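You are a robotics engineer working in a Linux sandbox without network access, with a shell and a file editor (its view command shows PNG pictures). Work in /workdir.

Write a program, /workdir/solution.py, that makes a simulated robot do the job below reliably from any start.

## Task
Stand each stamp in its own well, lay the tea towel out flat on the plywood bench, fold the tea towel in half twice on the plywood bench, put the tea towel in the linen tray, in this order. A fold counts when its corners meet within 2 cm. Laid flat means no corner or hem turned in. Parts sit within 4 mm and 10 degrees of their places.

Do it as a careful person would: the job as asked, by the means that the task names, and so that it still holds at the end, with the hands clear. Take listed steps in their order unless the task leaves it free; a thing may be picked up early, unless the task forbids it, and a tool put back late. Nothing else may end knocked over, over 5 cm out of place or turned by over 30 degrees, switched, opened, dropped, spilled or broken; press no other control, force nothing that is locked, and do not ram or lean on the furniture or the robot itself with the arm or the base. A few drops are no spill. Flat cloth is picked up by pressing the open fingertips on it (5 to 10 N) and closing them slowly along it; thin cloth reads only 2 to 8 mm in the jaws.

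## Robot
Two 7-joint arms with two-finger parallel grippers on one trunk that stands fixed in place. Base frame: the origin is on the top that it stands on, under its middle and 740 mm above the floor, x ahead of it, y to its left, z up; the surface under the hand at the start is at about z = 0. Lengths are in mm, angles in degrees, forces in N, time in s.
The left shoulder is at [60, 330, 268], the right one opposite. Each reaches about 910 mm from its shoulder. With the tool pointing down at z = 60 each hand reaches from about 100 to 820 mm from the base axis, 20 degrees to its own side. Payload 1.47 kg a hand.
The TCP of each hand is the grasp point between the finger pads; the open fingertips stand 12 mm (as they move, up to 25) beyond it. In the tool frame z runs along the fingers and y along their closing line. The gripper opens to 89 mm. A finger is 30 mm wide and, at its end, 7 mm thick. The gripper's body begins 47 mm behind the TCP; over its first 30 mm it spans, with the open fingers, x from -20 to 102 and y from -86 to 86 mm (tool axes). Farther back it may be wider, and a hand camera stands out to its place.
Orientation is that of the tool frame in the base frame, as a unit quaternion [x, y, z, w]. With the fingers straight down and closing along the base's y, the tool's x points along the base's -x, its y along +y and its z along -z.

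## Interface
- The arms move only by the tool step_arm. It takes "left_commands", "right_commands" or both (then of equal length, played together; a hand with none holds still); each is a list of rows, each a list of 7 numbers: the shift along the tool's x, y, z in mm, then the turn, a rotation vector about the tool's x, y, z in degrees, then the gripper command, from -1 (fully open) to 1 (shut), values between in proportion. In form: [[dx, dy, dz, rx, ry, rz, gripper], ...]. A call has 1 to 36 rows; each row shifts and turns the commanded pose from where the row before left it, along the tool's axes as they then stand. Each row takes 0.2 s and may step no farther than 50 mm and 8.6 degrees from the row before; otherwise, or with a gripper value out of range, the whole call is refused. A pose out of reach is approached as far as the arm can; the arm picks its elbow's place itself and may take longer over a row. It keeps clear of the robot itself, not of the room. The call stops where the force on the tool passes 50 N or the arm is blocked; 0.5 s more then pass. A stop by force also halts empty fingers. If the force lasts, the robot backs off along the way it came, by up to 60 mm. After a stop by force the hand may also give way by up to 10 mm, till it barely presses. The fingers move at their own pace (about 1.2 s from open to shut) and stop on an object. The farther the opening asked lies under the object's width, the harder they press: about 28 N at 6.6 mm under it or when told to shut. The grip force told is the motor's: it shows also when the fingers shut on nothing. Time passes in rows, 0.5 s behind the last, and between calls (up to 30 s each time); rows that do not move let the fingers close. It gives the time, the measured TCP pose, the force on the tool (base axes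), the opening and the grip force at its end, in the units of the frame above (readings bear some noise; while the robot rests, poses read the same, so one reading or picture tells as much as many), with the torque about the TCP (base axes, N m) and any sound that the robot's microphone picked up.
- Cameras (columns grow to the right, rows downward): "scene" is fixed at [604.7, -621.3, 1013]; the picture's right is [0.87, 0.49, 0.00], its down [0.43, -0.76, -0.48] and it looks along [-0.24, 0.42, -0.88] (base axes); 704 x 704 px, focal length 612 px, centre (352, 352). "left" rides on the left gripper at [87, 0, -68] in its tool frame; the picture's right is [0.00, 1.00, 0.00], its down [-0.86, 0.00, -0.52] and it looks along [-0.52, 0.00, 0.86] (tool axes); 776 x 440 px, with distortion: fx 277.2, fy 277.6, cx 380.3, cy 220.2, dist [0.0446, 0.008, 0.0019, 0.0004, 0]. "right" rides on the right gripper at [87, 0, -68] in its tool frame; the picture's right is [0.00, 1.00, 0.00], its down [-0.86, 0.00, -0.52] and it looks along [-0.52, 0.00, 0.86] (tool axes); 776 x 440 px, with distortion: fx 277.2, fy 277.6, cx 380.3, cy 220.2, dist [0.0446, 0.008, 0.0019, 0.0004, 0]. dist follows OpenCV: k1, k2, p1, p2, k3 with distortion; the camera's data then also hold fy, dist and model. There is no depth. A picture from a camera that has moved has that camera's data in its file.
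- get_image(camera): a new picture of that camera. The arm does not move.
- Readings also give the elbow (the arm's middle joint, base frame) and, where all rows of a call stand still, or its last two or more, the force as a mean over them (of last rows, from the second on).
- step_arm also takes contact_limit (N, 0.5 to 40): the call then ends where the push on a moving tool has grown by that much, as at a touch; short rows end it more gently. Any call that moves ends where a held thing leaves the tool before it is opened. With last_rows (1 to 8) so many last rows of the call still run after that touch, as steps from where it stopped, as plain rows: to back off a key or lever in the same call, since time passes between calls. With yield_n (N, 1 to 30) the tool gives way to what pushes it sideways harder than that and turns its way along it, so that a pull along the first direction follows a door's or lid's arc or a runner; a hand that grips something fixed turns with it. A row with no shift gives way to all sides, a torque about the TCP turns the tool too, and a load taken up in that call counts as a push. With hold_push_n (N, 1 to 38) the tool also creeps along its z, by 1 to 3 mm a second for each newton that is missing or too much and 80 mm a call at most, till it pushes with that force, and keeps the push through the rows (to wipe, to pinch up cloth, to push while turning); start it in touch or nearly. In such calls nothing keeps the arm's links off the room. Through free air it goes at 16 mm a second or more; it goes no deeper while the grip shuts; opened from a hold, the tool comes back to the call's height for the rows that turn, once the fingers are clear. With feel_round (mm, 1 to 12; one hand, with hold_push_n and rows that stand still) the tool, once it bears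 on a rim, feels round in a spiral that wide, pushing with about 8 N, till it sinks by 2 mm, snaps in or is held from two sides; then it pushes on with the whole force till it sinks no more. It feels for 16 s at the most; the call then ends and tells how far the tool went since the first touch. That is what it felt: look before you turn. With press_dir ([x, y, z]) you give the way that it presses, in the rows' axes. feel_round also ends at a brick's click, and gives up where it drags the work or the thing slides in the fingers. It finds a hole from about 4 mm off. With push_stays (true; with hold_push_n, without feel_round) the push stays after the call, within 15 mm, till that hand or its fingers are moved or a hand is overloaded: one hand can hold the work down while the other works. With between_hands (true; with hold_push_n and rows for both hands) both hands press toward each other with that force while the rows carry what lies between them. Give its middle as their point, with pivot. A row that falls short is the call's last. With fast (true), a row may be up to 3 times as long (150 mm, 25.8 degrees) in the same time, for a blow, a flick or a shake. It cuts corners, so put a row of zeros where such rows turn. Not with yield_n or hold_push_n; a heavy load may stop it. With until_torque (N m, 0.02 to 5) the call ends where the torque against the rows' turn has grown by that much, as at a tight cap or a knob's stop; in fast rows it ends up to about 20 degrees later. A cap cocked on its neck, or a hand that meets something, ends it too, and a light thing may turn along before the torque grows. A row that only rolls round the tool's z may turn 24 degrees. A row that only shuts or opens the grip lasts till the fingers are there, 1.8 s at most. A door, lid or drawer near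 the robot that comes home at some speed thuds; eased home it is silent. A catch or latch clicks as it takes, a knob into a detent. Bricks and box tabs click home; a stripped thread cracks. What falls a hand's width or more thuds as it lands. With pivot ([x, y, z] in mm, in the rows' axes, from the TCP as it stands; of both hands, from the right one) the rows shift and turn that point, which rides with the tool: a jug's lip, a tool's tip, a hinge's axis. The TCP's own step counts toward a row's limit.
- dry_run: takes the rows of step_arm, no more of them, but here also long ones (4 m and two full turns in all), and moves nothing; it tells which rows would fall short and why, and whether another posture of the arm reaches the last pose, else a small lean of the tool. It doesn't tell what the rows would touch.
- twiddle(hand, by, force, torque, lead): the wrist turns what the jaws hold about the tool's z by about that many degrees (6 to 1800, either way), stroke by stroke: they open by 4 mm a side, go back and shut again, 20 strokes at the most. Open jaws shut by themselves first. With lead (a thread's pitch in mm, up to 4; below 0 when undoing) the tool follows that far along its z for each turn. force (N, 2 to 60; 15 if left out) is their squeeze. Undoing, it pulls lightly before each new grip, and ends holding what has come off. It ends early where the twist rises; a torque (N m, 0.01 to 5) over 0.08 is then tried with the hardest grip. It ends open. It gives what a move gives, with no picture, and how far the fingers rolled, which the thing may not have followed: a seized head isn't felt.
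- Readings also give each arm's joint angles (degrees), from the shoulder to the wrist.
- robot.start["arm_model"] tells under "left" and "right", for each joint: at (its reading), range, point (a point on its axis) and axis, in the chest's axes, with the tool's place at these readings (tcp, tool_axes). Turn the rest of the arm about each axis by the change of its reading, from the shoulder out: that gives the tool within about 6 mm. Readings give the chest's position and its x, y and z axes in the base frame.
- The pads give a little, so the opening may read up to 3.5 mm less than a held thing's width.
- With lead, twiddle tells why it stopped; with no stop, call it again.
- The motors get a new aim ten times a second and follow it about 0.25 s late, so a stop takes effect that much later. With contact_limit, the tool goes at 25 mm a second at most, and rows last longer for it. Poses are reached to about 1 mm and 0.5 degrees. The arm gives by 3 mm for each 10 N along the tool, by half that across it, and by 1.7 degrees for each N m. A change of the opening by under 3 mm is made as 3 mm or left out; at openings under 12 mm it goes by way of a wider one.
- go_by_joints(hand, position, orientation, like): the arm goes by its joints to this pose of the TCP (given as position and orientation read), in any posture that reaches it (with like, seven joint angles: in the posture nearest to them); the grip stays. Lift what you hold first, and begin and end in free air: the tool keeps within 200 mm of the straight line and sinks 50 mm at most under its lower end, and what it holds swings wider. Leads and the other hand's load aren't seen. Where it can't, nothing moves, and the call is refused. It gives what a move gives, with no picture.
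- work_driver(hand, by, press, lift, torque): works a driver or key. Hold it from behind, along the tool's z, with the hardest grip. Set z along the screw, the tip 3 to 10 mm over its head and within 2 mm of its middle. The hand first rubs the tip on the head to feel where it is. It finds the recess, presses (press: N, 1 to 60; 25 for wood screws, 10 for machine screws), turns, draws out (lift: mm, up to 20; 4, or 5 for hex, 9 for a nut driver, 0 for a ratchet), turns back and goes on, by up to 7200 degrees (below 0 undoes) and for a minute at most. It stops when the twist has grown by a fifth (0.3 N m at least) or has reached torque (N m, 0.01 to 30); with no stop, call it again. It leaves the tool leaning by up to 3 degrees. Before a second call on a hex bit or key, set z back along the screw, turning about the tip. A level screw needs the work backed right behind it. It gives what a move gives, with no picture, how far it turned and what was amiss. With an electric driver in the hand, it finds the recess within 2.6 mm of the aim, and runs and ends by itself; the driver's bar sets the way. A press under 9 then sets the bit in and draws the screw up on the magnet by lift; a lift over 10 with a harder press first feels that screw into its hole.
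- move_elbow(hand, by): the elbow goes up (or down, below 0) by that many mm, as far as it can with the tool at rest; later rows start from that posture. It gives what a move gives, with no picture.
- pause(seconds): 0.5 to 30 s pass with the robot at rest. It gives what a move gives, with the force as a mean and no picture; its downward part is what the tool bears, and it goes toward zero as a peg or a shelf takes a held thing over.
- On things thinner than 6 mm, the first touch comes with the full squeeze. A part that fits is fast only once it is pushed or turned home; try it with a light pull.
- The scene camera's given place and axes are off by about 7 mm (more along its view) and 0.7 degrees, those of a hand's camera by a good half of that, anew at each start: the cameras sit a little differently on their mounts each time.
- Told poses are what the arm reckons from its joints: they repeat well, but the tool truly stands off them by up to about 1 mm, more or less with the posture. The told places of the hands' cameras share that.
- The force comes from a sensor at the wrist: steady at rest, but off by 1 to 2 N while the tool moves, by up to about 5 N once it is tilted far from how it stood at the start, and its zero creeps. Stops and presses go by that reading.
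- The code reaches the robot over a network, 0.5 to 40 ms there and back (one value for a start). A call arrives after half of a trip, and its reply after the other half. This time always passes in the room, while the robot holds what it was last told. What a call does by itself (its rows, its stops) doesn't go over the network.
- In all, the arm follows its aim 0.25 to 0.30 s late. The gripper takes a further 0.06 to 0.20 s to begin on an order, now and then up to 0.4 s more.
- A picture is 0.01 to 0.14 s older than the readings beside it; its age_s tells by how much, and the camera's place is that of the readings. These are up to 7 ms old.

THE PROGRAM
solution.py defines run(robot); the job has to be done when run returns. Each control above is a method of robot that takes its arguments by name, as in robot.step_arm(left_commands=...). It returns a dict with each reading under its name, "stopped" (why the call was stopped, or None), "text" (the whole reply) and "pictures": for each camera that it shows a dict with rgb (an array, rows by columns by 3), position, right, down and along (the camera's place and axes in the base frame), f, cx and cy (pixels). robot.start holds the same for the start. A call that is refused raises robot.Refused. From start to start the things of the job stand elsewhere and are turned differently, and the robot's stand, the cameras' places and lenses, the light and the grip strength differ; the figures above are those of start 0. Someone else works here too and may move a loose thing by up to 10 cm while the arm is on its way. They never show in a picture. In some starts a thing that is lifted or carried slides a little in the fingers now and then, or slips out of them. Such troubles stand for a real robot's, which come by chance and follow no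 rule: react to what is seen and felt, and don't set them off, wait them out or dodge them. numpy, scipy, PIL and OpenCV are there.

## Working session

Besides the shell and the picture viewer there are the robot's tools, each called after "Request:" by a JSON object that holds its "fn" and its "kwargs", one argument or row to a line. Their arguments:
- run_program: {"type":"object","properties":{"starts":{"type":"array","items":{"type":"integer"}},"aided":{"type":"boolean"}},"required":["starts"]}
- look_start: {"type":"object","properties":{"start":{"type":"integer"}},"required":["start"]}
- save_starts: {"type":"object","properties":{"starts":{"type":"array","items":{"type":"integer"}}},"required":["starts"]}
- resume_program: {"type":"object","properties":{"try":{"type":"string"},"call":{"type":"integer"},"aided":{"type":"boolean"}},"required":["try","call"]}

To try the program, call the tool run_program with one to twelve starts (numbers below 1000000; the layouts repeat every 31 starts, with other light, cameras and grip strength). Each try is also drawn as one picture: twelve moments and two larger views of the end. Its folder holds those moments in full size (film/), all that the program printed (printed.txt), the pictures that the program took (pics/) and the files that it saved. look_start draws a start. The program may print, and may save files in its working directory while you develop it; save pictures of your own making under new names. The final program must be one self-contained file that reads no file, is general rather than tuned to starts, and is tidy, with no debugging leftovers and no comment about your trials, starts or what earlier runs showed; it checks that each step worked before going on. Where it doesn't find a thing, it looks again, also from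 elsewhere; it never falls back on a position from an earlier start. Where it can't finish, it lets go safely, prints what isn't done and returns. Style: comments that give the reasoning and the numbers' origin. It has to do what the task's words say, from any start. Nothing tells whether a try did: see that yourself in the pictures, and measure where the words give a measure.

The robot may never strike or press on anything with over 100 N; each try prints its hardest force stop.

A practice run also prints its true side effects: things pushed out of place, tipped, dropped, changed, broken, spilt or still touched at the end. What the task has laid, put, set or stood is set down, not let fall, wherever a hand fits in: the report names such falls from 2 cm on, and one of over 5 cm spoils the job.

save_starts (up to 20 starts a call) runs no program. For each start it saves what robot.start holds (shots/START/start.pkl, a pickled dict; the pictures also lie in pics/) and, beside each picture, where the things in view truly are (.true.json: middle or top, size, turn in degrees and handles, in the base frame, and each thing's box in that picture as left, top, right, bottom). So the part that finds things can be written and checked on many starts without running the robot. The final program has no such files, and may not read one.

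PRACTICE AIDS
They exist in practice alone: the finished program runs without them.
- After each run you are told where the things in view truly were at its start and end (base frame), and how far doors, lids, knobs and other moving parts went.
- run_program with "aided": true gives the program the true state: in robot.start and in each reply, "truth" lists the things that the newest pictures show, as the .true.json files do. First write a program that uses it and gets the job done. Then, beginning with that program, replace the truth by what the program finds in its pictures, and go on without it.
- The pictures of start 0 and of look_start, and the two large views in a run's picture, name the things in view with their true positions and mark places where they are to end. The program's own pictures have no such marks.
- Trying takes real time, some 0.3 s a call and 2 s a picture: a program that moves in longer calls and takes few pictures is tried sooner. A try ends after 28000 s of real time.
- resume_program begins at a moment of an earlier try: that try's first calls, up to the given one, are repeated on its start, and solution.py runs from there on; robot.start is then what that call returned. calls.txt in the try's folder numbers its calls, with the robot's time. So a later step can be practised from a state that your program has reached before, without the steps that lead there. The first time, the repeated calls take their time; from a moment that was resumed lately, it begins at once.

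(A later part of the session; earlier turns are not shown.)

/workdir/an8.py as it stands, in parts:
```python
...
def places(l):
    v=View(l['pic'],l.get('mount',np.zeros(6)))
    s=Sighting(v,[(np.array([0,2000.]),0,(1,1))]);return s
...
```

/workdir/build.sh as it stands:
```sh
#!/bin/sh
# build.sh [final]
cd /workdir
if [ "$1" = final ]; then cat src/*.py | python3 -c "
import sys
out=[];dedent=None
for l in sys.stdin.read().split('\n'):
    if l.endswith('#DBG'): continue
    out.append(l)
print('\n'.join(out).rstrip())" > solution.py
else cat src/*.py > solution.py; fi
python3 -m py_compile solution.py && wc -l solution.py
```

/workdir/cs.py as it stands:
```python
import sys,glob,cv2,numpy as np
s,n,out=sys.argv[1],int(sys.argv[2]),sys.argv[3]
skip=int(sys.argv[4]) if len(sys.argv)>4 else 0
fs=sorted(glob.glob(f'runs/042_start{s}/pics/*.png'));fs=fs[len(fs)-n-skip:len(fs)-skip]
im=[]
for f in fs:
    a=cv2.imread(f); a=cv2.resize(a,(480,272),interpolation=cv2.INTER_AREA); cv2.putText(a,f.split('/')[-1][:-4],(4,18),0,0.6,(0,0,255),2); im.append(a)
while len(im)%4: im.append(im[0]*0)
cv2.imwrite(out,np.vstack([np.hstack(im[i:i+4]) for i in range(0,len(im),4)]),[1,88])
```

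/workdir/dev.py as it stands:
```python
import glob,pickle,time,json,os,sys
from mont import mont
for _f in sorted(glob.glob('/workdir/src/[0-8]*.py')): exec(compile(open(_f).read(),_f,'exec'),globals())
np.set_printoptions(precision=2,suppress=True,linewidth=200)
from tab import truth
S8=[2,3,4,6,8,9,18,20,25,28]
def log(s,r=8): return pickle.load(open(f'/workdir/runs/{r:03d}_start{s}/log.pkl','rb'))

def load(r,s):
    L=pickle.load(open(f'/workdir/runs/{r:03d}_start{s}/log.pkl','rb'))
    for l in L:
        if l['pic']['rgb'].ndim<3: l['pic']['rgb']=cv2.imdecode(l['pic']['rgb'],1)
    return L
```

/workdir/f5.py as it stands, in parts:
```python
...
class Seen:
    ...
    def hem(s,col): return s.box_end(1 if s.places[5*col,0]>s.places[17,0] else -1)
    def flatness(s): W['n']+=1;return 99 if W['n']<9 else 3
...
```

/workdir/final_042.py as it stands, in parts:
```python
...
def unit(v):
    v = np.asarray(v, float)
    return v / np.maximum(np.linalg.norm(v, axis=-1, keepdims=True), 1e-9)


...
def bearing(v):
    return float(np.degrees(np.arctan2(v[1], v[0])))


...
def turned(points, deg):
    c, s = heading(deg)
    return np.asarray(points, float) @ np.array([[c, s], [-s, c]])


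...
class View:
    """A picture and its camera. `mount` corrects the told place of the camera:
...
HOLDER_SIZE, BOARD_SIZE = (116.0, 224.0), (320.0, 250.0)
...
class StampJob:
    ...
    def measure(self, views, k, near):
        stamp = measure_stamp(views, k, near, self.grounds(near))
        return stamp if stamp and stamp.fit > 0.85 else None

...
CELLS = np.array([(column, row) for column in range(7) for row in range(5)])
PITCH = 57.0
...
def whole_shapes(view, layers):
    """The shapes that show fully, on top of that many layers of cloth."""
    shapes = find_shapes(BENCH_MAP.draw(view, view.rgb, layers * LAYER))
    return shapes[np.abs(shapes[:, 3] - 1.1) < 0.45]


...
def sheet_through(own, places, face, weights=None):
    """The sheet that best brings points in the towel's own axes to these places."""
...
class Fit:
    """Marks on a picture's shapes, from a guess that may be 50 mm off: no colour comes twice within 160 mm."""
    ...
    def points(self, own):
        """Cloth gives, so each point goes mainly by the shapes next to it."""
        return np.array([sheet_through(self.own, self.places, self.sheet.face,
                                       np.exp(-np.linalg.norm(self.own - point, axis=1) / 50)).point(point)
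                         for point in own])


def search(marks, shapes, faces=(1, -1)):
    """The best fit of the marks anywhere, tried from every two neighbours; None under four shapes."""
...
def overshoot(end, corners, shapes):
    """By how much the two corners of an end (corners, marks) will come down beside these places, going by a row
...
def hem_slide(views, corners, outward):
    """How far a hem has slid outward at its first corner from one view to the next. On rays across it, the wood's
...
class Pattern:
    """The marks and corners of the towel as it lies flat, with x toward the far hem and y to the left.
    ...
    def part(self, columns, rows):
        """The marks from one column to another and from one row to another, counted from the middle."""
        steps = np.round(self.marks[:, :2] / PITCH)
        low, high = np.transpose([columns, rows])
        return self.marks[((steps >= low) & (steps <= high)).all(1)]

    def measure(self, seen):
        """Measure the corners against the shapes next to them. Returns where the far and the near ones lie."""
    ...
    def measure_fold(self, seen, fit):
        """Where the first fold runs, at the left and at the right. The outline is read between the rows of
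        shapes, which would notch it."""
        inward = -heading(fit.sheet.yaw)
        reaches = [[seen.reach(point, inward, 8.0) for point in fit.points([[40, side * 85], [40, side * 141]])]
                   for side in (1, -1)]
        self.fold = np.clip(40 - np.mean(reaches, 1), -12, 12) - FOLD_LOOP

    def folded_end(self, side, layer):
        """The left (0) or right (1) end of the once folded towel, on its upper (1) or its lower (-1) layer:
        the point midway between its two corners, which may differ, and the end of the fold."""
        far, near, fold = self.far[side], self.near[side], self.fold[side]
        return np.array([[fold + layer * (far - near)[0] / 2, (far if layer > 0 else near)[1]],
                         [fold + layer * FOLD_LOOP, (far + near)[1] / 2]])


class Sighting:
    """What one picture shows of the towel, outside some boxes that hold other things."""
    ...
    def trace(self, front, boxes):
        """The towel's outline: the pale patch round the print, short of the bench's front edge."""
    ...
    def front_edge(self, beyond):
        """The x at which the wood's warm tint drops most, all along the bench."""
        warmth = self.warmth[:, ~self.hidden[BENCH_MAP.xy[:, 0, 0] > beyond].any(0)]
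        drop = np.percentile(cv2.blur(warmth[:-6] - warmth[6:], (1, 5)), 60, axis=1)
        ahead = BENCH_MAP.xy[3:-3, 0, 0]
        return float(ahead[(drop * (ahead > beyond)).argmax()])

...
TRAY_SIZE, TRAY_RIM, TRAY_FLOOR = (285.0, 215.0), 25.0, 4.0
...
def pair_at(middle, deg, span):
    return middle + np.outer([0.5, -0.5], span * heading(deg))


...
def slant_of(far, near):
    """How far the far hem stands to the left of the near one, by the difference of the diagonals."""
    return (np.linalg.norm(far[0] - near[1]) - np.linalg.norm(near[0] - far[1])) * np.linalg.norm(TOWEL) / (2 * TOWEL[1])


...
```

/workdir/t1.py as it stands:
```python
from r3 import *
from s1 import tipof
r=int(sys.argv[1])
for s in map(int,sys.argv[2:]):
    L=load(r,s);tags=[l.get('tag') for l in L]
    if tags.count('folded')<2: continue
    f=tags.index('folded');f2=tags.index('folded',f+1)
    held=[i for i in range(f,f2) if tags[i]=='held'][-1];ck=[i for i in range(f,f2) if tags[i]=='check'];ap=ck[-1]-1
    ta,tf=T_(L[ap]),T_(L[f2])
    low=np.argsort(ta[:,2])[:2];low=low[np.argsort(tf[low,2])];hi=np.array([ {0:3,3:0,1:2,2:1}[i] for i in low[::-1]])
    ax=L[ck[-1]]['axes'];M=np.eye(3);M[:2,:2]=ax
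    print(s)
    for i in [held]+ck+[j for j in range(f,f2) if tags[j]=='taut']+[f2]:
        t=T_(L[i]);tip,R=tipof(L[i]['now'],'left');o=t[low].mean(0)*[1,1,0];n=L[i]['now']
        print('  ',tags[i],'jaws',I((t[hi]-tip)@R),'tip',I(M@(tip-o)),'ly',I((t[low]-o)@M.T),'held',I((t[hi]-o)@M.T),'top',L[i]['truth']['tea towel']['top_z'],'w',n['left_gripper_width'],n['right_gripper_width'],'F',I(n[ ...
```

```bash
cd /workdir; cat > cs2.py <<'E'
import sys,glob,json,numpy as np
for s in [315,318,319,320,321,324,326,328,330,334,336,339]:
    fs=sorted(glob.glob(f'runs/042_start{s}/pics/*.json'),key=lambda f:int(f.split('/')[-1].split('_')[0]))
    o=[];on=False
    for f in fs:
        j=json.load(open(f));n=f.split('/')[-1][:-5]
        if 'right' in n and int(n.split('_')[0])>5 and j['position'][2]>440: on=True
        if on: o.append('%s%s:%d'%(n.split('_')[0],n.split('_')[1][0],j['position'][2]))
    print(s,' '.join(o))
E
python3 cs2.py; ls runs/042_start334/film; python3 cs.py 318 24 v/a.jpg 58
```

```text
315 216r:479 220l:480 235l:478 257l:479 262l:120 268l:212 289l:478 296l:121 304l:478 311l:122 319l:478 324l:120 330l:211 344l:326 346l:230 349l:327 351l:230 359l:429 362r:117 375l:430 378r:116 387l:214 395l:262 398l:158 407l:429 411r:120 421l:428 425r:478 428r:119 436l:213 446l:343 459r:398
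318 718r:479 728r:479 733l:478 746l:478 765l:479 770l:120 776l:212 799l:479 804l:121 815l:479 819l:120 825l:211 849l:479 855l:120 862l:477 867l:122 875l:476 879l:120 885l:210 901l:327 903l:230 912l:428 915r:116 927l:429 931r:116 940l:213 948l:261 951l:158 953l:261 955l:158 963l:428 967r:119 977l:429 981r:478 990r:478 993r:120 1000l:214 1008l:340 1021r:398
319 220r:479 231r:478 235l:479 248l:477 268l:479 273l:120 280l:212 301l:479 309l:121 317l:478 321l:120 327l:213 348l:480 355l:121 363l:478 367l:119 374l:211 396l:478 403l:120 412l:477 416l:120 422l:211 446l:479 452l:120 463l:480 468l:123 475l:476 479l:120 485l:211 500l:326 502l:230 505l:327 507l:230 509l:328 512l:230 520l:430 523r:117 536l:430 540r:116 548l:214 557l:261 561l:158 563l:262 566l:158 568l:261 570l:158 579l:429 583r:120 593l:429 597r:478 607r:478 609r:120 617l:214 625l:369 637r:399
320 186r:479 197r:479 204l:479 218l:479 239l:479 244l:120 251l:210 272l:480 279l:121 290l:478 295l:120 301l:212 321l:479 327l:120 336l:477 340l:120 346l:211 368l:478 374l:121 382l:477 386l:120 392l:210 413l:478 420l:120 429l:477 435l:118 441l:212 461l:479 467l:120 476l:479
321 245r:479 251l:479 264l:478 284l:478 290l:121 296l:211 317l:479 323l:120 335l:478 339l:120 346l:211 367l:478 373l:121 381l:477 385l:122 394l:478 398l:119 405l:211 420l:327 422l:229 425l:327 427l:229 429l:327 431l:230 440l:429 444r:115 456l:430 460r:115 468l:214 476l:262 480l:159 482l:261 484l:158 486l:261 488l:158 496l:428 501r:119 511l:429 515r:478 518r:118 525l:214 534l:363 545r:398
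324 217r:478 227r:478 232l:480 250l:479 255l:121 262l:211 284l:479 290l:120 299l:478 304l:120 311l:212 334l:479 341l:120 349l:478 355l:122 362l:477 367l:119 373l:212 387l:326 389l:229 393l:326 395l:230 398l:327 400l:230 409l:429 413r:116 425l:429 429r:115 436l:214 445l:261 448l:157 450l:261 452l:158 462l:429 467r:119 476l:429 480r:476 490r:479 492r:120 499l:214 513l:429 517r:120 528l:430 532r:477 535r:119 544l:213 552l:369 565r:398
326 182r:479 187l:480 200l:479 202l:480 216l:479 228l:479 242l:478 253l:478 264l:478 278l:479 289l:479 300l:479 322l:479 340l:479 357l:480 362l:121 369l:212 387l:479 394l:121 403l:478 407l:122 414l:476 418l:118 426l:210 440l:327 442l:229 450l:430 453r:116 466l:430 470r:115 478l:214 487l:262 490l:157 492l:263 495l:158 497l:262 499l:158 509l:428 513r:119 522l:429 526r:477 529r:118 536l:214 544l:368 557r:397
328 206r:478 211l:478 230l:479 236l:120 242l:212 251r:478 257l:479 263l:120 272l:477 277l:119 283l:212 292r:478 297l:480 303l:120 311l:477 315l:120 322l:212 331r:479 336l:481 342l:120 350l:478 354l:119 360l:213 369r:478 374l:480 380l:121 387l:477 391l:119 398l:212 406r:478 411l:479 417l:121 424l:478 428l:119 435l:213 443r:478 448l:480 454l:121 461l:478 466l:119 472l:212
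330 185r:479 196r:479 202l:479 215l:477 235l:479 240l:120 247l:211 270l:480 276l:120 285l:479 289l:120 296l:211 317l:478 324l:120 335l:479 339l:122 346l:477 351l:120 357l:211 371l:325 373l:229 383l:428 386r:116 398l:429 402r:115 410l:214 420l:261 422l:158 432l:429 435r:119 445l:429 449r:477 460r:478 463r:120 470l:214 478l:347 491r:397
334 240r:478 245l:479 263l:479 269l:121 276l:211 299l:479 306l:120 315l:478 319l:119 326l:212 348l:478 356l:120 367l:480 372l:123 379l:477 383l:119 390l:210 404l:326 406l:229 409l:327 411l:230 413l:326 415l:230 424l:429 427r:116 439l:430 443r:115 451l:213 460l:261 464l:157 474l:428 478r:119 488l:428 492r:478 495r:118 502l:214 512l:363 528l:429 530l:429 532l:429 534l:429 536l:429 538l:429 541l:429 543l:429
336 221r:478 226l:479 245l:480 251l:120 257l:211 279l:480 287l:120 296l:478 301l:119 307l:212 328l:479 335l:120 346l:480 351l:121 357l:212 377l:479 383l:120 395l:479 400l:121 406l:211 428l:479 434l:121 447l:480 451l:122 459l:476 463l:119 469l:211 483l:326 485l:230 487l:326 489l:230 491l:327 493l:230 502l:429 505r:116 517l:430 521r:116 531l:214 539l:262 541l:159 543l:262 545l:158 554l:429 558r:119 567l:429 571r:119 582l:429 585r:478 588r:118 596l:213 605l:350 616r:397
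339 268r:479 279r:478 284l:480 298l:479 310l:479 322l:478 344l:479 349l:119 355l:212 378l:479 386l:121 395l:479 401l:121 408l:476 413l:119 420l:212 433l:326 435l:229 437l:326 439l:229 446l:430 450r:118 461l:430 465r:115 473l:213 481l:261 484l:158 494l:428 498r:120 507l:429 511r:478 522r:478 525r:119 532l:214 541l:363 552r:398
00_0s.png
01_40s.png
02_75s.png
03_114s.png
04_170s.png
05_238s.png
06_298s.png
07_422s.png
08_584s.png
09_770s.png
10_858s.png
11_964s.png
```

```bash
cd /workdir; cat > rp.py <<'E'
import sys,glob,json,numpy as np,cv2
from multiprocessing import Pool
import final_042 as S
from final_042 import *
B={315:(406,305),318:(456,255),319:(456,255),320:(406,205),321:(456,255),324:(456,305),326:(456,255),328:(356,355),330:(456,255),334:(456,255),336:(406,305),339:(406,305)}
I=lambda a:np.round(np.asarray(a,float)).astype(int).tolist()
def seq(s):
    fs=sorted(glob.glob(f'runs/042_start{s}/pics/*.json'),key=lambda f:int(f.split('/')[-1].split('_')[0]));o=[];on=False
    for f in fs:
        j=json.load(open(f));n=f.split('/')[-1][:-5]
        if 'right' in n and int(n.split('_')[0])>5 and j['position'][2]>440: on=True
        if on: o.append((int(n.split('_')[0]),n.split('_')[1][0],j['position'][2],f))
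    return o
def V(e):
    j=json.load(open(e[3]));j['rgb']=cv2.imread(e[3][:-4]+'png')[...,::-1];return View(j)
def boxes(s):
    b=np.array(B[s],float);return [(b,0,BOARD_SIZE),(b-[70,0],0,HOLDER_SIZE)]
def hems(seen):
    column=max((0,6),key=lambda c:np.mean([*seen.places[seen.known&(abs(CELLS[:,0]-c)<2),0],0]));return seen.hem(column),seen.hem(6-column)
def one(s):
    out=[];P=lambda *a:out.append(' '.join(map(str,a)));q=seq(s);F=B[s][0]+199;bx=boxes(s);tray=(np.array([400,-900.]),0,TRAY_SIZE)
    P('==',s);flat=[];fr=[];fl=[]
    for e in q:
        if e[1]=='l' and e[2]>470:
            try: seen=Sighting(V(e),bx,1)
            except Trouble: continue
            fr.append(seen.front_edge(B[s][0]+170)-F);seen.trace(F,bx+[tray]);f=seen.flatness();far,near=hems(seen)
            fl.append('%d:%.0f%s%s'%(e[0],f,'o'*int(seen.overhangs),'' if far is None or near is None else '/%.0f'%slant_of(far,near)));flat.append((seen,far,near))
    P('front',I(fr));P('flat',*fl)
    k=[i for i,e in enumerate(q) if e[1]=='l' and abs(e[2]-327)<4]
    if not k: return '\n'.join(out)
    try:
        seen,far,near=flat[-2] if flat[-2][2] is not None and flat[-2][0].flatness()<16 else flat[-1]
        pat=Pattern(seen,far,near);pat.measure(flat[-1][0]);P('far',I(pat.far),'near',I(pat.near))
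        lane=flat[-1][0].box[0][1];guess=sheet_through(pat.near,pair_at([F-20,lane],90,304),-1)
        for i in k:
            lying=(pat.near,pat.part((-3,-2),(-2,2)));fit=Fit(guess,lying[1],whole_shapes(V(q[i]),1));guess=fit.sheet
            sh=whole_shapes(V(q[i+1]),2);f2=Fit(guess,lying[1][lying[1][:,0]<-2.5*PITCH],sh);c=f2.points(lying[0]);ac=unit(c[0]-c[1])
            P(' F1 over',I(overshoot((pat.far,pat.part((1,1),(-2,2))),c,sh)@np.array([turned(ac,-90),ac]).T),'swing',I(c-fit.points(lying[0])))
        k2=[i for i,e in enumerate(q) if e[1]=='l' and abs(e[2]-262)<4 and i>k[-1]]
        e=[e for e in q[:k2[0]] if e[1]=='l' and abs(e[2]-429)<5][-1]
        seen=Sighting(V(e),bx,2);seen.trace(F,bx+[tray]);fit=search(pat.part((1,3),(-2,2)),seen.shapes,(1,));pat.measure_fold(seen,fit);P(' F1seen',I(seen.box[2]),'fold',I(pat.fold))
        g=search(pat.part((1,3),(-2,2)),whole_shapes(V(q[k2[0]-1]),2),(1,)).sheet
        for i in k2:
            a,c=V(q[i]),V(q[i+1]);fit=Fit(g,pat.part((1,3),(1,2)),whole_shapes(a,2));g=fit.sheet;cs=fit.points(pat.folded_end(0,1));ac=unit(cs[0]-cs[1]);ax=np.array([turned(ac,90),ac])
            ov=overshoot((pat.folded_end(1,-1),pat.part((-3,-1),(-1,-1))),cs,whole_shapes(c,6))
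            P(' F2 n',fit.count,'yaw %.1f'%(bearing(ac)-90),'over',ov is not None and I(ov@ax.T),'slid %.1f'%hem_slide([a,c],cs,ax[0]),'cam',I((c.told[0][:2]-cs[0])@ax.T))
    except Exception as x:
        import traceback;P(traceback.format_exc()[-300:])
    return '\n'.join(out)
if __name__=='__main__':
    with Pool(6) as p: print('\n'.join(p.map(one,list(B),1)))
E
nproc; OMP_NUM_THREADS=1 OPENBLAS_NUM_THREADS=1 timeout 100 python3 rp.py; sed -n 50,80p f5.py; cat fake.py | head -60
```

```text
2
== 315
front [1, 0, 0, -4, 1, 0]
flat 220:inf 235:inf 257:inf 289:65o 304:6/24 319:4/-0
far [[222, 158], [218, -155]] near [[-217, 152], [-219, -154]]
 F1 over [[-18, -3], [-29, -4]] swing [[-3, 0], [0, 1]]
 F1 over [[-10, -4], [-23, -4]] swing [[-3, 0], [-1, 2]]
 F1seen [329, 218] fold [1, 0]
 F2 n 6 yaw 2.8 over [[-4, 10], [-3, 11]] slid 10.0 cam [-10, -21]
== 318
front [-7, -6, -6, -24, -6, -22, -7, -7]
flat 733:inf 746:inf 765:inf 799:29o 815:8/-21 849:62o 862:4/21 875:5/-4
far [[218, 154], [217, -151]] near [[-219, 156], [-222, -160]]
 F1 over [[-13, 6], [-21, 15]] swing [[0, 2], [4, 4]]
 F1seen [327, 218] fold [1, 0]
 F2 n 6 yaw 0.9 over [[6, 6], [3, 7]] slid 2.0 cam [-3, -22]
 F2 n 6 yaw 1.5 over [[3, 5], [1, 7]] slid 2.0 cam [-6, -21]
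== 319
front [0, 0, -1, -2, 0, -4, -1, -6, -1, -4, 0, 0]
flat 235:inf 248:inf 268:inf 301:66o 317:9/-19 348:58o 363:15/30 396:68o 412:9/-22 446:62o 463:15/29 475:11/-1
far [[218, 155], [215, -152]] near [[-205, 158], [-223, -159]]
 F1 over [[2, 14], [-15, 21]] swing [[-4, 1], [7, 1]]
 F1 over [[-4, 15], [-20, 21]] swing [[-4, 0], [7, 2]]
 F1 over [[-9, 15], [-26, 22]] swing [[-5, -1], [7, 2]]
 F1seen [329, 221] fold [-5, -2]
 F2 n 6 yaw 0.7 over [[13, 6], [9, 7]] slid 2.0 cam [-1, -19]
 F2 n 6 yaw -0.1 over [[-10, 2], [-13, 3]] slid -4.3 cam [-13, -19]
 F2 n 6 yaw -1.8 over [[-6, 3], [-9, 4]] slid -1.8 cam [-10, -19]
== 320
front [1, 1, 1, 1, 1, 2, 1, -2, 1, 2, 1, 0, 1]
flat 204:inf 218:inf 239:inf 272:64o 290:11/-24 321:info 336:13/27 368:33o 382:8/-26 413:info 429:inf 461:info 476:inf
== 321
front [2, 2, 0, -19, 0, -16, 2, 2]
flat 251:inf 264:inf 284:inf 317:64o 335:7/-21 367:75o 381:6/21 394:5/2
far [[221, 156], [217, -151]] near [[-218, 154], [-225, -158]]
 F1 over [[2, 14], [-19, 13]] swing [[-5, 1], [6, 0]]
 F1 over [[-6, 15], [-25, 13]] swing [[-7, 1], [6, 1]]
 F1 over [[-10, 16], [-32, 12]] swing [[-7, 0], [5, 2]]
 F1seen [331, 219] fold [-3, -3]
 F2 n 6 yaw 3.5 over [[23, 6], [21, 7]] slid 3.4 cam [-7, -22]
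 F2 n 6 yaw 4.1 over [[11, 3], [9, 5]] slid 0.0 cam [-18, -22]
 F2 n 6 yaw 4.6 over [[-1, 3], [-3, 4]] slid 0.0 cam [-31, -20]
== 324
front [11, 11, -10, 11, -8, 10, 11]
flat 232:inf 250:inf 284:77o 299:5/-24 334:73o 349:3/21 362:5/-4
far [[220, 156], [218, -155]] near [[-219, 156], [-225, -161]]
 F1 over [[-8, 15], [-18, 11]] swing [[-3, -1], [1, -1]]
 F1 over [[-10, 15], [-21, 11]] swing [[-3, -1], [0, -1]]
 F1 over [[-12, 15], [-23, 10]] swing [[-4, -1], [0, -1]]
 F1seen [335, 222] fold [-4, -4]
 F2 n 6 yaw 0.8 over [[-3, 7], [-5, 7]] slid -2.0 cam [-4, -21]
 F2 n 6 yaw 1.6 over [[-9, 6], [-11, 6]] slid -2.0 cam [-10, -19]
== 326
front [6, 6, 2, 5, 5, 5, 5, 5, 5, 4, 5, 5, 5, 5, -13, 5, 5]
flat 187:inf 200:inf 202:inf 216:inf 228:inf 242:inf 253:info 264:info 278:info 289:inf 300:inf 322:inf 340:inf 357:inf 387:77o 403:5/19 414:inf
far [[223, 159], [213, -158]] near [[-217, 150], [-219, -157]]
 F1 over [[-5, -1], [-28, 3]] swing [[-4, 1], [2, 2]]
 F1seen [328, 217] fold [0, 0]
 F2 n 6 yaw 0.8 over [[-12, 15], [-10, 16]] slid 14.0 cam [-4, -21]
 F2 n 6 yaw 10.3 over [[1, 14], [2, 15]] slid 11.6 cam [4, -17]
 F2 n 6 yaw 18.8 over [[5, 11], [6, 12]] slid 10.0 cam [6, -15]
== 328
front [-15, 4, 4, 4, 4, 4, 4, 4, 4, 4, 4, 4, 3, 4]
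flat 211:inf 230:inf 257:info 272:inf 297:info 311:inf 336:info 350:inf 374:72o 387:inf 411:72o 424:inf 448:71o 461:inf
== 330
front [-1, 0, 0, -6, 0, -1, 0, 0]
flat 202:inf 215:inf 235:inf 270:32o 285:7/-25 317:74o 335:5/21 346:5/-4
far [[218, 154], [217, -152]] near [[-219, 155], [-223, -158]]
 F1 over [[-12, 10], [-19, 10]] swing [[-1, 0], [2, 1]]
 F1seen [330, 217] fold [-2, -2]
 F2 n 6 yaw 2.9 over [[-2, 1], [-5, 2]] slid -1.0 cam [-4, -19]
== 334
front [-6, -6, -13, -7, -13, -7, -7]
flat 245:inf 263:inf 299:27o 315:6/-21 348:28o 367:6/19 379:5/-4
far [[218, 155], [218, -152]] near [[-219, 156], [-224, -158]]
 F1 over [[-8, 6], [-8, 16]] swing [[1, 1], [5, 4]]
 F1 over [[-8, 5], [-10, 16]] swing [[1, 1], [5, 4]]
 F1 over [[-12, 6], [-11, 17]] swing [[1, 1], [5, 3]]
 F1seen [328, 218] fold [-2, -1]
 F2 n 6 yaw 1.6 over [[5, 0], [2, 2]] slid 3.1 cam [-4, -29]
== 336
front [-5, -5, -6, -5, -5, -5, -5, -4, -5, -4, -4]
flat 226:inf 245:inf 279:30o 296:7/-26 328:info 346:inf/21 377:65o 395:5/-19 428:67o 447:5/21 459:5/2
far [[220, 156], [217, -152]] near [[-220, 155], [-225, -161]]
 F1 over [[-5, 8], [-22, 12]] swing [[-2, 1], [8, 2]]
 F1 over [[-4, 8], [-23, 13]] swing [[-4, 1], [7, 3]]
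 F1 over [[-6, 8], [-26, 13]] swing [[-4, 1], [7, 3]]
 F1seen [331, 219] fold [-5, -1]
 F2 n 6 yaw 0.9 over [[-7, -7], [-11, -6]] slid -3.6 cam [-8, -24]
 F2 n 6 yaw -0.8 over [[-4, -6], [-7, -5]] slid -3.2 cam [-4, -23]
== 339
front [1, 1, 1, 1, 1, 0, 1, 1]
flat 284:inf 298:inf 310:inf 322:inf 344:inf 378:70o 395:6/24 408:5/-3
far [[221, 158], [219, -155]] near [[-216, 151], [-219, -156]]
 F1 over [[-20, -3], [-28, 2]] swing [[-1, 1], [0, 3]]
 F1 over [[-13, -4], [-21, 2]] swing [[0, 1], [1, 3]]
 F1seen [325, 220] fold [3, 1]
 F2 n 6 yaw 1.6 over [[9, 13], [11, 14]] slid 10.0 cam [-2, -22]
    for h in paths: E.append(s.k[h].elbow*[1,SIDE[h],1]);(E[-1][0]<-70) and print('   low elbow',X['name'],h,I(E[-1]),I(s.pose(h)))
A.step=step
for s in (range(31) if sys.argv[1]=='all' else map(int,sys.argv[1].split(','))):
    E=[];t=truth(s);b=np.array(t['stamp board']['centre'][:2]);a=A();tr=t['linen tray'];X['name']='start'
    T=TowelJob(Cloth(a),[(b,0.0,BOARD_SIZE),(b-[70,0],0.0,HOLDER_SIZE)]);W.update(T=T,n=0,F=b[0]+199,tray=(np.array((tr.get('top') or tr['centre'])[:2]),nearest(tr['yaw']+90,0,180),TRAY_SIZE));T.front=W['F']
    put(Sheet([W['F']-25-219,-70],6,1),PRINT,-TOWEL/2,TOWEL/2);X['rounds']=1
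    print('start',s);r=T.run();T.cloth.park(SIDE);print('   ',r,'lane',int(T.lane),'shift',I(T.tray_shift),'rows',a.rowsn,'elbow x min',int(np.min(E,0)[0]),'y max',int(np.max(E,0)[1]),'wall',b[1]+355)
# fake.py: run the experiment's later phases against a kinematic dummy, to catch plain errors
import sys,types,numpy as np
src=open('/workdir/solution.py').read();G={};exec(compile(src,'solution.py','exec'),G)
from dev import load,truth
from ik import Arm
globals().update({k:v for k,v in G.items() if k[0]!='_' and k!='load'})
class A(G['Arms']):
    def __init__(s):
        s.poses={h:PARKED[h].copy() for h in PARKED};s.mount={h:np.zeros(6) for h in PARKED};s.now={'stopped':None,'time':0};s.rowsn=0
        s.robot=types.SimpleNamespace(get_image=lambda camera:LOG.append({}));s.k={h:Arm(h) for h in PARKED}
        for h in PARKED:
            t,R=s.k[h].fk(s.k[h].q)[:2];p0=pose_of(t,R,easy_yaw(h,t)+s.k[h].q[6]*SIDE[h],89)
            for u in np.linspace(0,1,40): p=p0+(PARKED[h]-p0)*u;s.k[h].go(p[:3],tool_axes(p))
    def width(s,h): return 4.0
    def step(s,paths,**o):
        bad={}
        for h,p in paths.items():
            for q in p:
                e=s.k[h].go(q[:3],tool_axes(q));el=s.k[h].elbow
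                if h==LEFT and el[1]>385: print('   WALL',X.get('name'),np.int32(q[:6]).tolist(),np.int32(el).tolist()) if '-w' in sys.argv else 0
                if e[0]>2 or e[1]>1.5 or el[0]<-100: bad[h]=(np.int32(changed(q,back=-TIP)[:6]).tolist(),np.int32(e).tolist(),np.int32(s.k[h].q).tolist(),np.int32(el).tolist())
            s.poses[h]=np.array(p[-1]);s.rowsn+=len(p)/len(paths)+2.5/len(paths)
        if '-v' in sys.argv: print(X.get('name'),*[(h[0],np.int32(s.tip(h)).tolist(),np.int32(s.poses[h][3:]).tolist(),np.int32(s.k[h].q).tolist(),np.int32(s.k[h].elbow).tolist()) for h in paths])
        if bad: print('   BAD',X.get('name'),bad)
    def raise_elbow(s,h):
        here=s.pose(h);reach=(here[:3]-WRIST*tool_axes(here)[:,2])[:2]-SHOULDER[h];s.k[h].go(here[:3],tool_axes(here))
        e=s.k[h].elbow[:2]-SHOULDER[h];a=turned(e,-bearing(reach))[1]
        if abs(a)>50 or h==LEFT and min(a,e[1])>18: s.k[h].raise_elbow();s.rowsn+=5
    def wound(s,h): return abs(s.k[h].q[2])>55
    def unwind(s,h,aim):
        easy,sign=easy_yaw(h,aim),SIDE[h];s.k[h].q=np.array([-sign*(easy+180),-10,0,120,0,70,sign*(aim[3]-easy)],float);s.k[h].go(aim[:3],tool_axes(aim),40);s.poses[h]=changed(aim,opening=s.poses[h][6])
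        if '-v' in sys.argv: print('UNWOUND',h,np.int32(s.k[h].q))
```

View /workdir/runs/042_start318/film.png

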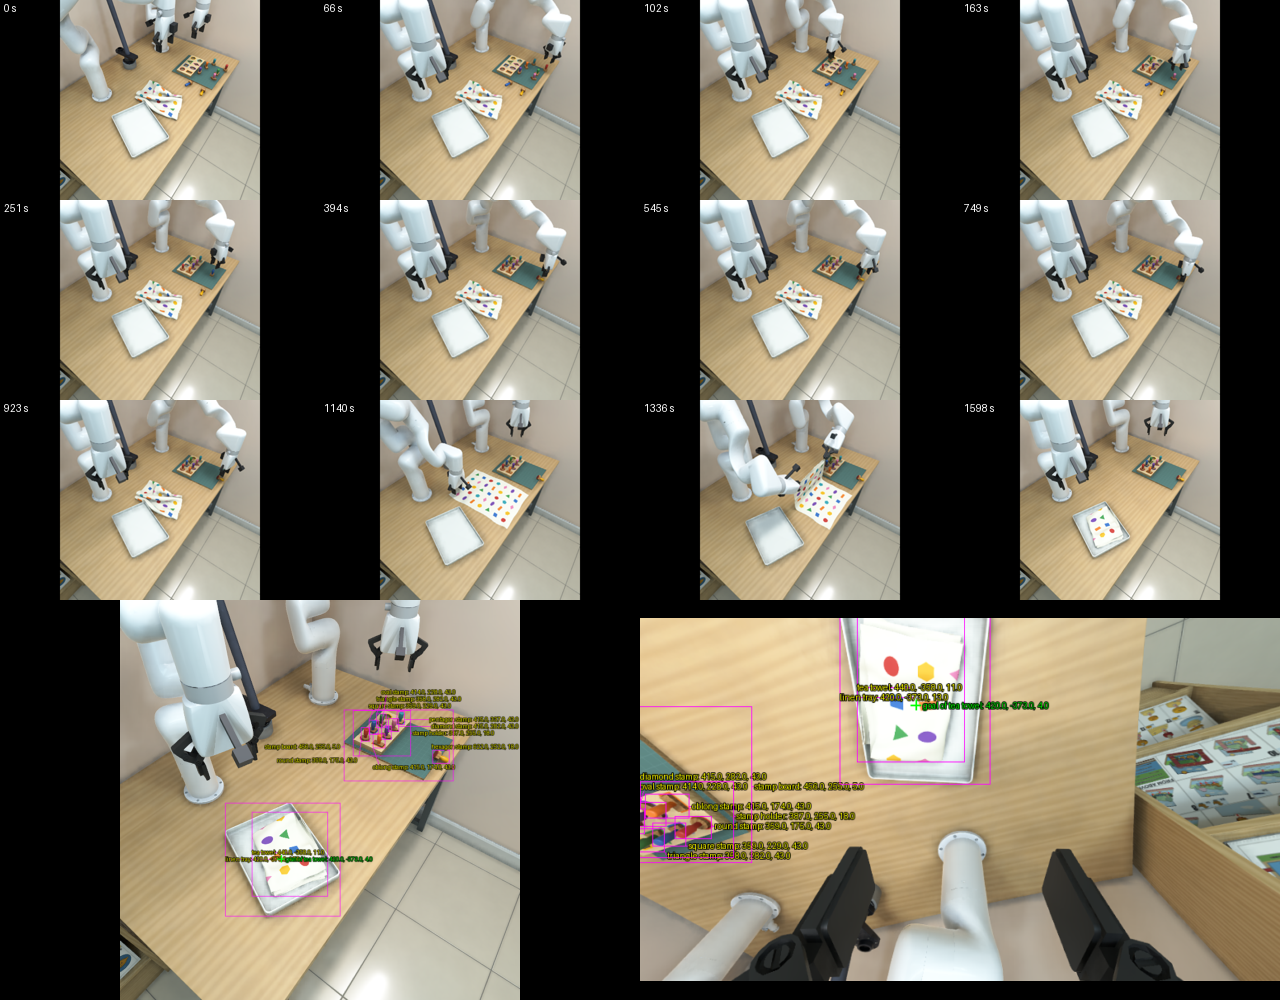

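```bash
cd /workdir; python3 t1.py 41 119 62 80 94 67 63 | cut -c1-215; sed -n 455,464p runs/042_start334/calls.txt | tr '\n' ';'; ./build.sh >/dev/null; (timeout 60 python3 f5.py 24 -v | grep -E "^tray|BAD|start" | cut -c1-260 | head -30); cp final_042.py solution.py
```

```text
119
   held jaws [[-2,1,-32],[3,0,-17]] tip [-305,-16,1] ly [[-3,4,1],[3,-4,2]] held [[-303,10,20],[-308,-2,10]] top 20.0 w 2.8 3.2 F [0,-3,1] [1,2,1]
   check jaws [[-4,0,-32],[6,-1,-17]] tip [-29,-27,33] ly [[0,4,1],[0,-4,3]] held [[-31,-1,53],[-29,-19,49]] top 53.0 w 2.4 2.8 F [0,-11,0] [1,10,-1]
   check jaws [[-5,-1,-33],[6,0,-16]] tip [-37,-26,33] ly [[0,4,1],[0,-4,3]] held [[-39,0,53],[-36,-19,49]] top 53.0 w 2.4 2.8 F [0,-11,1] [0,10,-1]
   taut jaws [[-48,-12,-17],[-39,-25,-11]] tip [13,-26,24] ly [[0,4,1],[0,-4,3]] held [[-3,20,4],[-15,8,7]] top 34.0 w 37.6 38.0 F [0,0,0] [0,-1,-1]
   folded jaws [[-93,31,77],[-83,18,83]] tip [-24,6,125] ly [[0,4,1],[0,-4,3]] held [[-3,20,4],[-15,8,7]] top 34.0 w 37.6 38.0 F [0,0,0] [0,-1,-1]
62
   held jaws [[-2,0,-28],[2,0,-12]] tip [-306,21,2] ly [[-1,2,1],[1,-2,3]] held [[-301,44,18],[-307,31,8]] top 19.0 w 2.4 2.7 F [1,-3,2] [3,-1,1]
   check jaws [[-5,-1,-28],[5,0,-12]] tip [-24,-26,34] ly [[0,2,1],[0,-2,3]] held [[-24,-3,50],[-23,-21,45]] top 50.0 w 2.4 2.7 F [0,-8,-1] [2,5,0]
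   check jaws [[-5,0,-28],[4,0,-12]] tip [-35,-26,33] ly [[0,2,1],[0,-2,3]] held [[-34,-3,49],[-34,-21,44]] top 49.0 w 2.4 2.7 F [-1,-8,0] [2,5,0]
   taut jaws [[-33,-9,-6],[-24,-21,3]] tip [16,-27,24] ly [[0,2,1],[0,-2,4]] held [[7,1,6],[-5,-11,7]] top 25.0 w 38.1 38.1 F [0,0,0] [1,-3,-1]
   folded jaws [[-77,39,88],[-68,27,97]] tip [-23,9,126] ly [[0,2,1],[0,-2,4]] held [[7,1,6],[-5,-11,7]] top 25.0 w 38.1 38.1 F [0,0,0] [1,-3,-1]
80
   held jaws [[-2,0,-31],[7,-1,-17]] tip [-303,3,1] ly [[-4,6,1],[4,-6,2]] held [[-299,27,19],[-309,17,10]] top 19.0 w 2.7 2.7 F [0,-4,2] [1,4,4]
   check jaws [[-5,0,-32],[8,0,-17]] tip [-27,-28,34] ly [[-2,6,1],[2,-6,3]] held [[-26,-1,53],[-25,-21,51]] top 53.0 w 2.3 2.3 F [-1,-13,1] [1,14,1]
   check jaws [[-5,0,-32],[8,0,-16]] tip [-35,-26,34] ly [[-1,6,1],[1,-6,3]] held [[-34,0,53],[-33,-20,51]] top 53.0 w 2.3 2.3 F [-2,-14,0] [1,14,1]
   taut jaws [[-38,6,-11],[-34,-13,-11]] tip [8,-29,25] ly [[-1,6,1],[1,-6,2]] held [[14,6,6],[-6,4,10]] top 36.0 w 37.6 37.6 F [0,0,0] [0,0,0]
   folded jaws [[-78,91,82],[-74,72,83]] tip [-69,9,126] ly [[-1,6,1],[1,-6,2]] held [[14,6,6],[-6,4,10]] top 36.0 w 37.6 37.6 F [0,0,0] [0,1,0]
94
   held jaws [[-5,2,-26],[-2,0,-26]] tip [-309,-43,1] ly [[-1,-3,1],[1,3,3]] held [[-305,-23,17],[-308,-22,16]] top 18.0 w 2.4 2.8 F [1,-3,2] [3,5,1]
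   check jaws [[-6,-1,-26],[1,-1,-26]] tip [-32,-35,33] ly [[-2,-3,1],[2,3,3]] held [[-35,-12,47],[-34,-17,52]] top 52.0 w 2.4 2.4 F [1,-14,0] [2,15,-1]
   taut jaws [[-44,-19,-13],[-43,-20,-14]] tip [18,-33,25] ly [[-2,-3,1],[2,3,3]] held [[-6,6,5],[-7,6,6]] top 22.0 w 37.4 38.5 F [1,0,0] [2,2,-1]
   folded jaws [[-92,-13,80],[-92,-14,80]] tip [16,-2,126] ly [[-2,-3,1],[2,3,3]] held [[-6,6,5],[-7,6,6]] top 22.0 w 37.4 38.5 F [1,0,0] [2,2,-1]
67
   held jaws [[-4,1,-24],[2,-1,-21]] tip [-297,-90,3] ly [[-2,-4,1],[2,4,5]] held [[-296,-70,17],[-302,-73,14]] top 17.0 w 2.3 2.6 F [0,-3,4] [1,1,1]
   check jaws [[-6,0,-24],[3,0,-20]] tip [-31,-37,32] ly [[-2,-4,1],[2,4,6]] held [[-36,-17,45],[-32,-25,49]] top 49.0 w 2.3 2.6 F [0,-10,0] [0,8,0]
   check jaws [[-7,1,-24],[4,-1,-21]] tip [-30,-32,33] ly [[-3,-3,1],[3,3,6]] held [[-34,-10,45],[-32,-20,50]] top 50.0 w 2.3 2.6 F [1,-9,0] [-1,7,1]
   taut jaws [[-43,-19,-20],[-40,-18,-17]] tip [22,-34,24] ly [[-3,-3,1],[3,3,2]] held [[-7,5,10],[-6,2,10]] top 23.0 w 38.3 37.6 F [0,0,0] [0,-1,1]
   folded jaws [[-85,52,73],[-82,53,76]] tip [-48,-14,126] ly [[-3,-3,1],[3,3,2]] held [[-7,5,10],[-6,2,10]] top 23.0 w 38.0 37.6 F [0,-1,0] [0,-1,1]
63
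   held jaws [[-8,1,-27],[-3,0,-27]] tip [-302,-84,1] ly [[-2,-2,1],[2,2,3]] held [[-297,-61,17],[-302,-62,16]] top 20.0 w 2.4 2.4 F [0,-3,2] [0,3,1]
   check jaws [[-10,1,-27],[-2,0,-26]] tip [-29,-39,32] ly [[-2,-2,1],[2,2,3]] held [[-34,-13,44],[-32,-19,49]] top 50.0 w 2.4 2.4 F [0,-9,0] [0,10,1]
   check jaws [[-9,0,-27],[-2,-1,-26]] tip [-20,-34,33] ly [[-3,-2,1],[3,2,3]] held [[-26,-9,45],[-24,-15,50]] top 50.0 w 2.4 2.4 F [1,-10,0] [-1,11,1]
   taut jaws [[-32,-16,-1],[-30,-16,-2]] tip [26,-24,25] ly [[-3,-2,1],[3,2,3]] held [[4,-5,4],[4,-6,6]] top 23.0 w 37.9 37.9 F [0,0,0] [0,1,1]
   folded jaws [[-80,4,92],[-78,3,91]] tip [8,3,126] ly [[-3,-2,1],[3,2,3]] held [[4,-5,4],[4,-6,6]] top 23.0 w 37.9 37.9 F [0,0,0] [-1,1,1]
455 898.9 s step_arm;456 899.6 s step_arm;457 900.6 s move_elbow;458 908.4 s step_arm;459 914.0 s step_arm;460 914.0 s get_image;461 915.4 s move_elbow;462 916.4 s step_arm;463 917.2 s step_arm;464 920.4 s step_arm;start 24
start ('r', [419, -512, 366], [-90, 16, 0, 89], [6, -7, -39, 96, 8, 97, -120], [65, -362, 563])
start ('r', [402, -476, 361], [-137, 0, 0, 89], [2, -20, -19, 110, -6, 89, -59], [2, -349, 559])
start ('r', [380, -430, 355], [-200, 0, 0, 89], [-8, -26, -6, 117, -2, 89, 5], [-25, -323, 553])
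start ('l', [390, -26, 366], [-270, 16, 0, 89], [37, -7, 3, 102, 12, 74, -51], [67, 320, 565])
tray ('l', [464, -388, 32], [-149, 16, 40, 0], [86, 71, -37, 65, 33, 14, 79], [108, 41, 323]) ('r', [511, -467, 32], [-149, 16, -40, 0], [-9, 43, -28, 93, 44, 88, -92], [286, -394, 449])
tray ('l', [474, -382, 15], [-149, 16, 40, 0], [74, 66, -21, 66, -6, 9, 104], [154, 56, 337]) ('r', [522, -461, 15], [-149, 16, -40, 0], [-27, 42, -4, 93, 32, 79, -84], [267, -441, 450])
tray ('l', [477, -391, 21], [-149, 16, 40, 26], [73, 68, -21, 62, -6, 12, 103], [158, 56, 331]) ('r', [515, -454, 21], [-149, 16, -40, 26], [-26, 39, -4, 96, 32, 79, -84], [261, -436, 459])
tray ('l', [455, -371, 54], [-149, 16, 40, 26], [78, 58, -23, 76, -7, 9, 104], [135, 64, 380]) ('r', [522, -483, 54], [-149, 16, -40, 26], [-28, 40, -5, 89, 31, 85, -83], [258, -444, 458])
tray ('l', [455, -371, 124], [-149, 16, 40, 26], [78, 50, -22, 77, -7, 15, 101], [131, 82, 416]) ('r', [522, -483, 124], [-149, 16, -40, 26], [-28, 34, -5, 87, 30, 92, -79], [239, -435, 480])
tray ('r', [380, -430, 355], [-200, 0, 0, 89], [-11, -26, -4, 117, -2, 89, 4], [-23, -317, 553])
tray ('l', [455, -371, 190], [-149, 0, 25, 26], [62, 53, -4, 49, 4, 51, 89], [186, 94, 399])
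tray ('l', [400, 220, 275], [-240, 0, 0, 89], [17, -23, 0, 128, 0, 75, -42], [-6, 351, 557])
tray ('r', [419, -512, 286], [-90, 16, 0, 89], [12, -10, -44, 111, 6, 84, -121], [52, -369, 563])
tray ('r', [402, -476, 316], [-137, 0, 0, 89], [4, -22, -22, 118, -8, 82, -57], [-5, -355, 557])
tray ('r', [380, -430, 355], [-200, 0, 0, 89], [-5, -26, -8, 117, -3, 89, 6], [-26, -328, 552])
```

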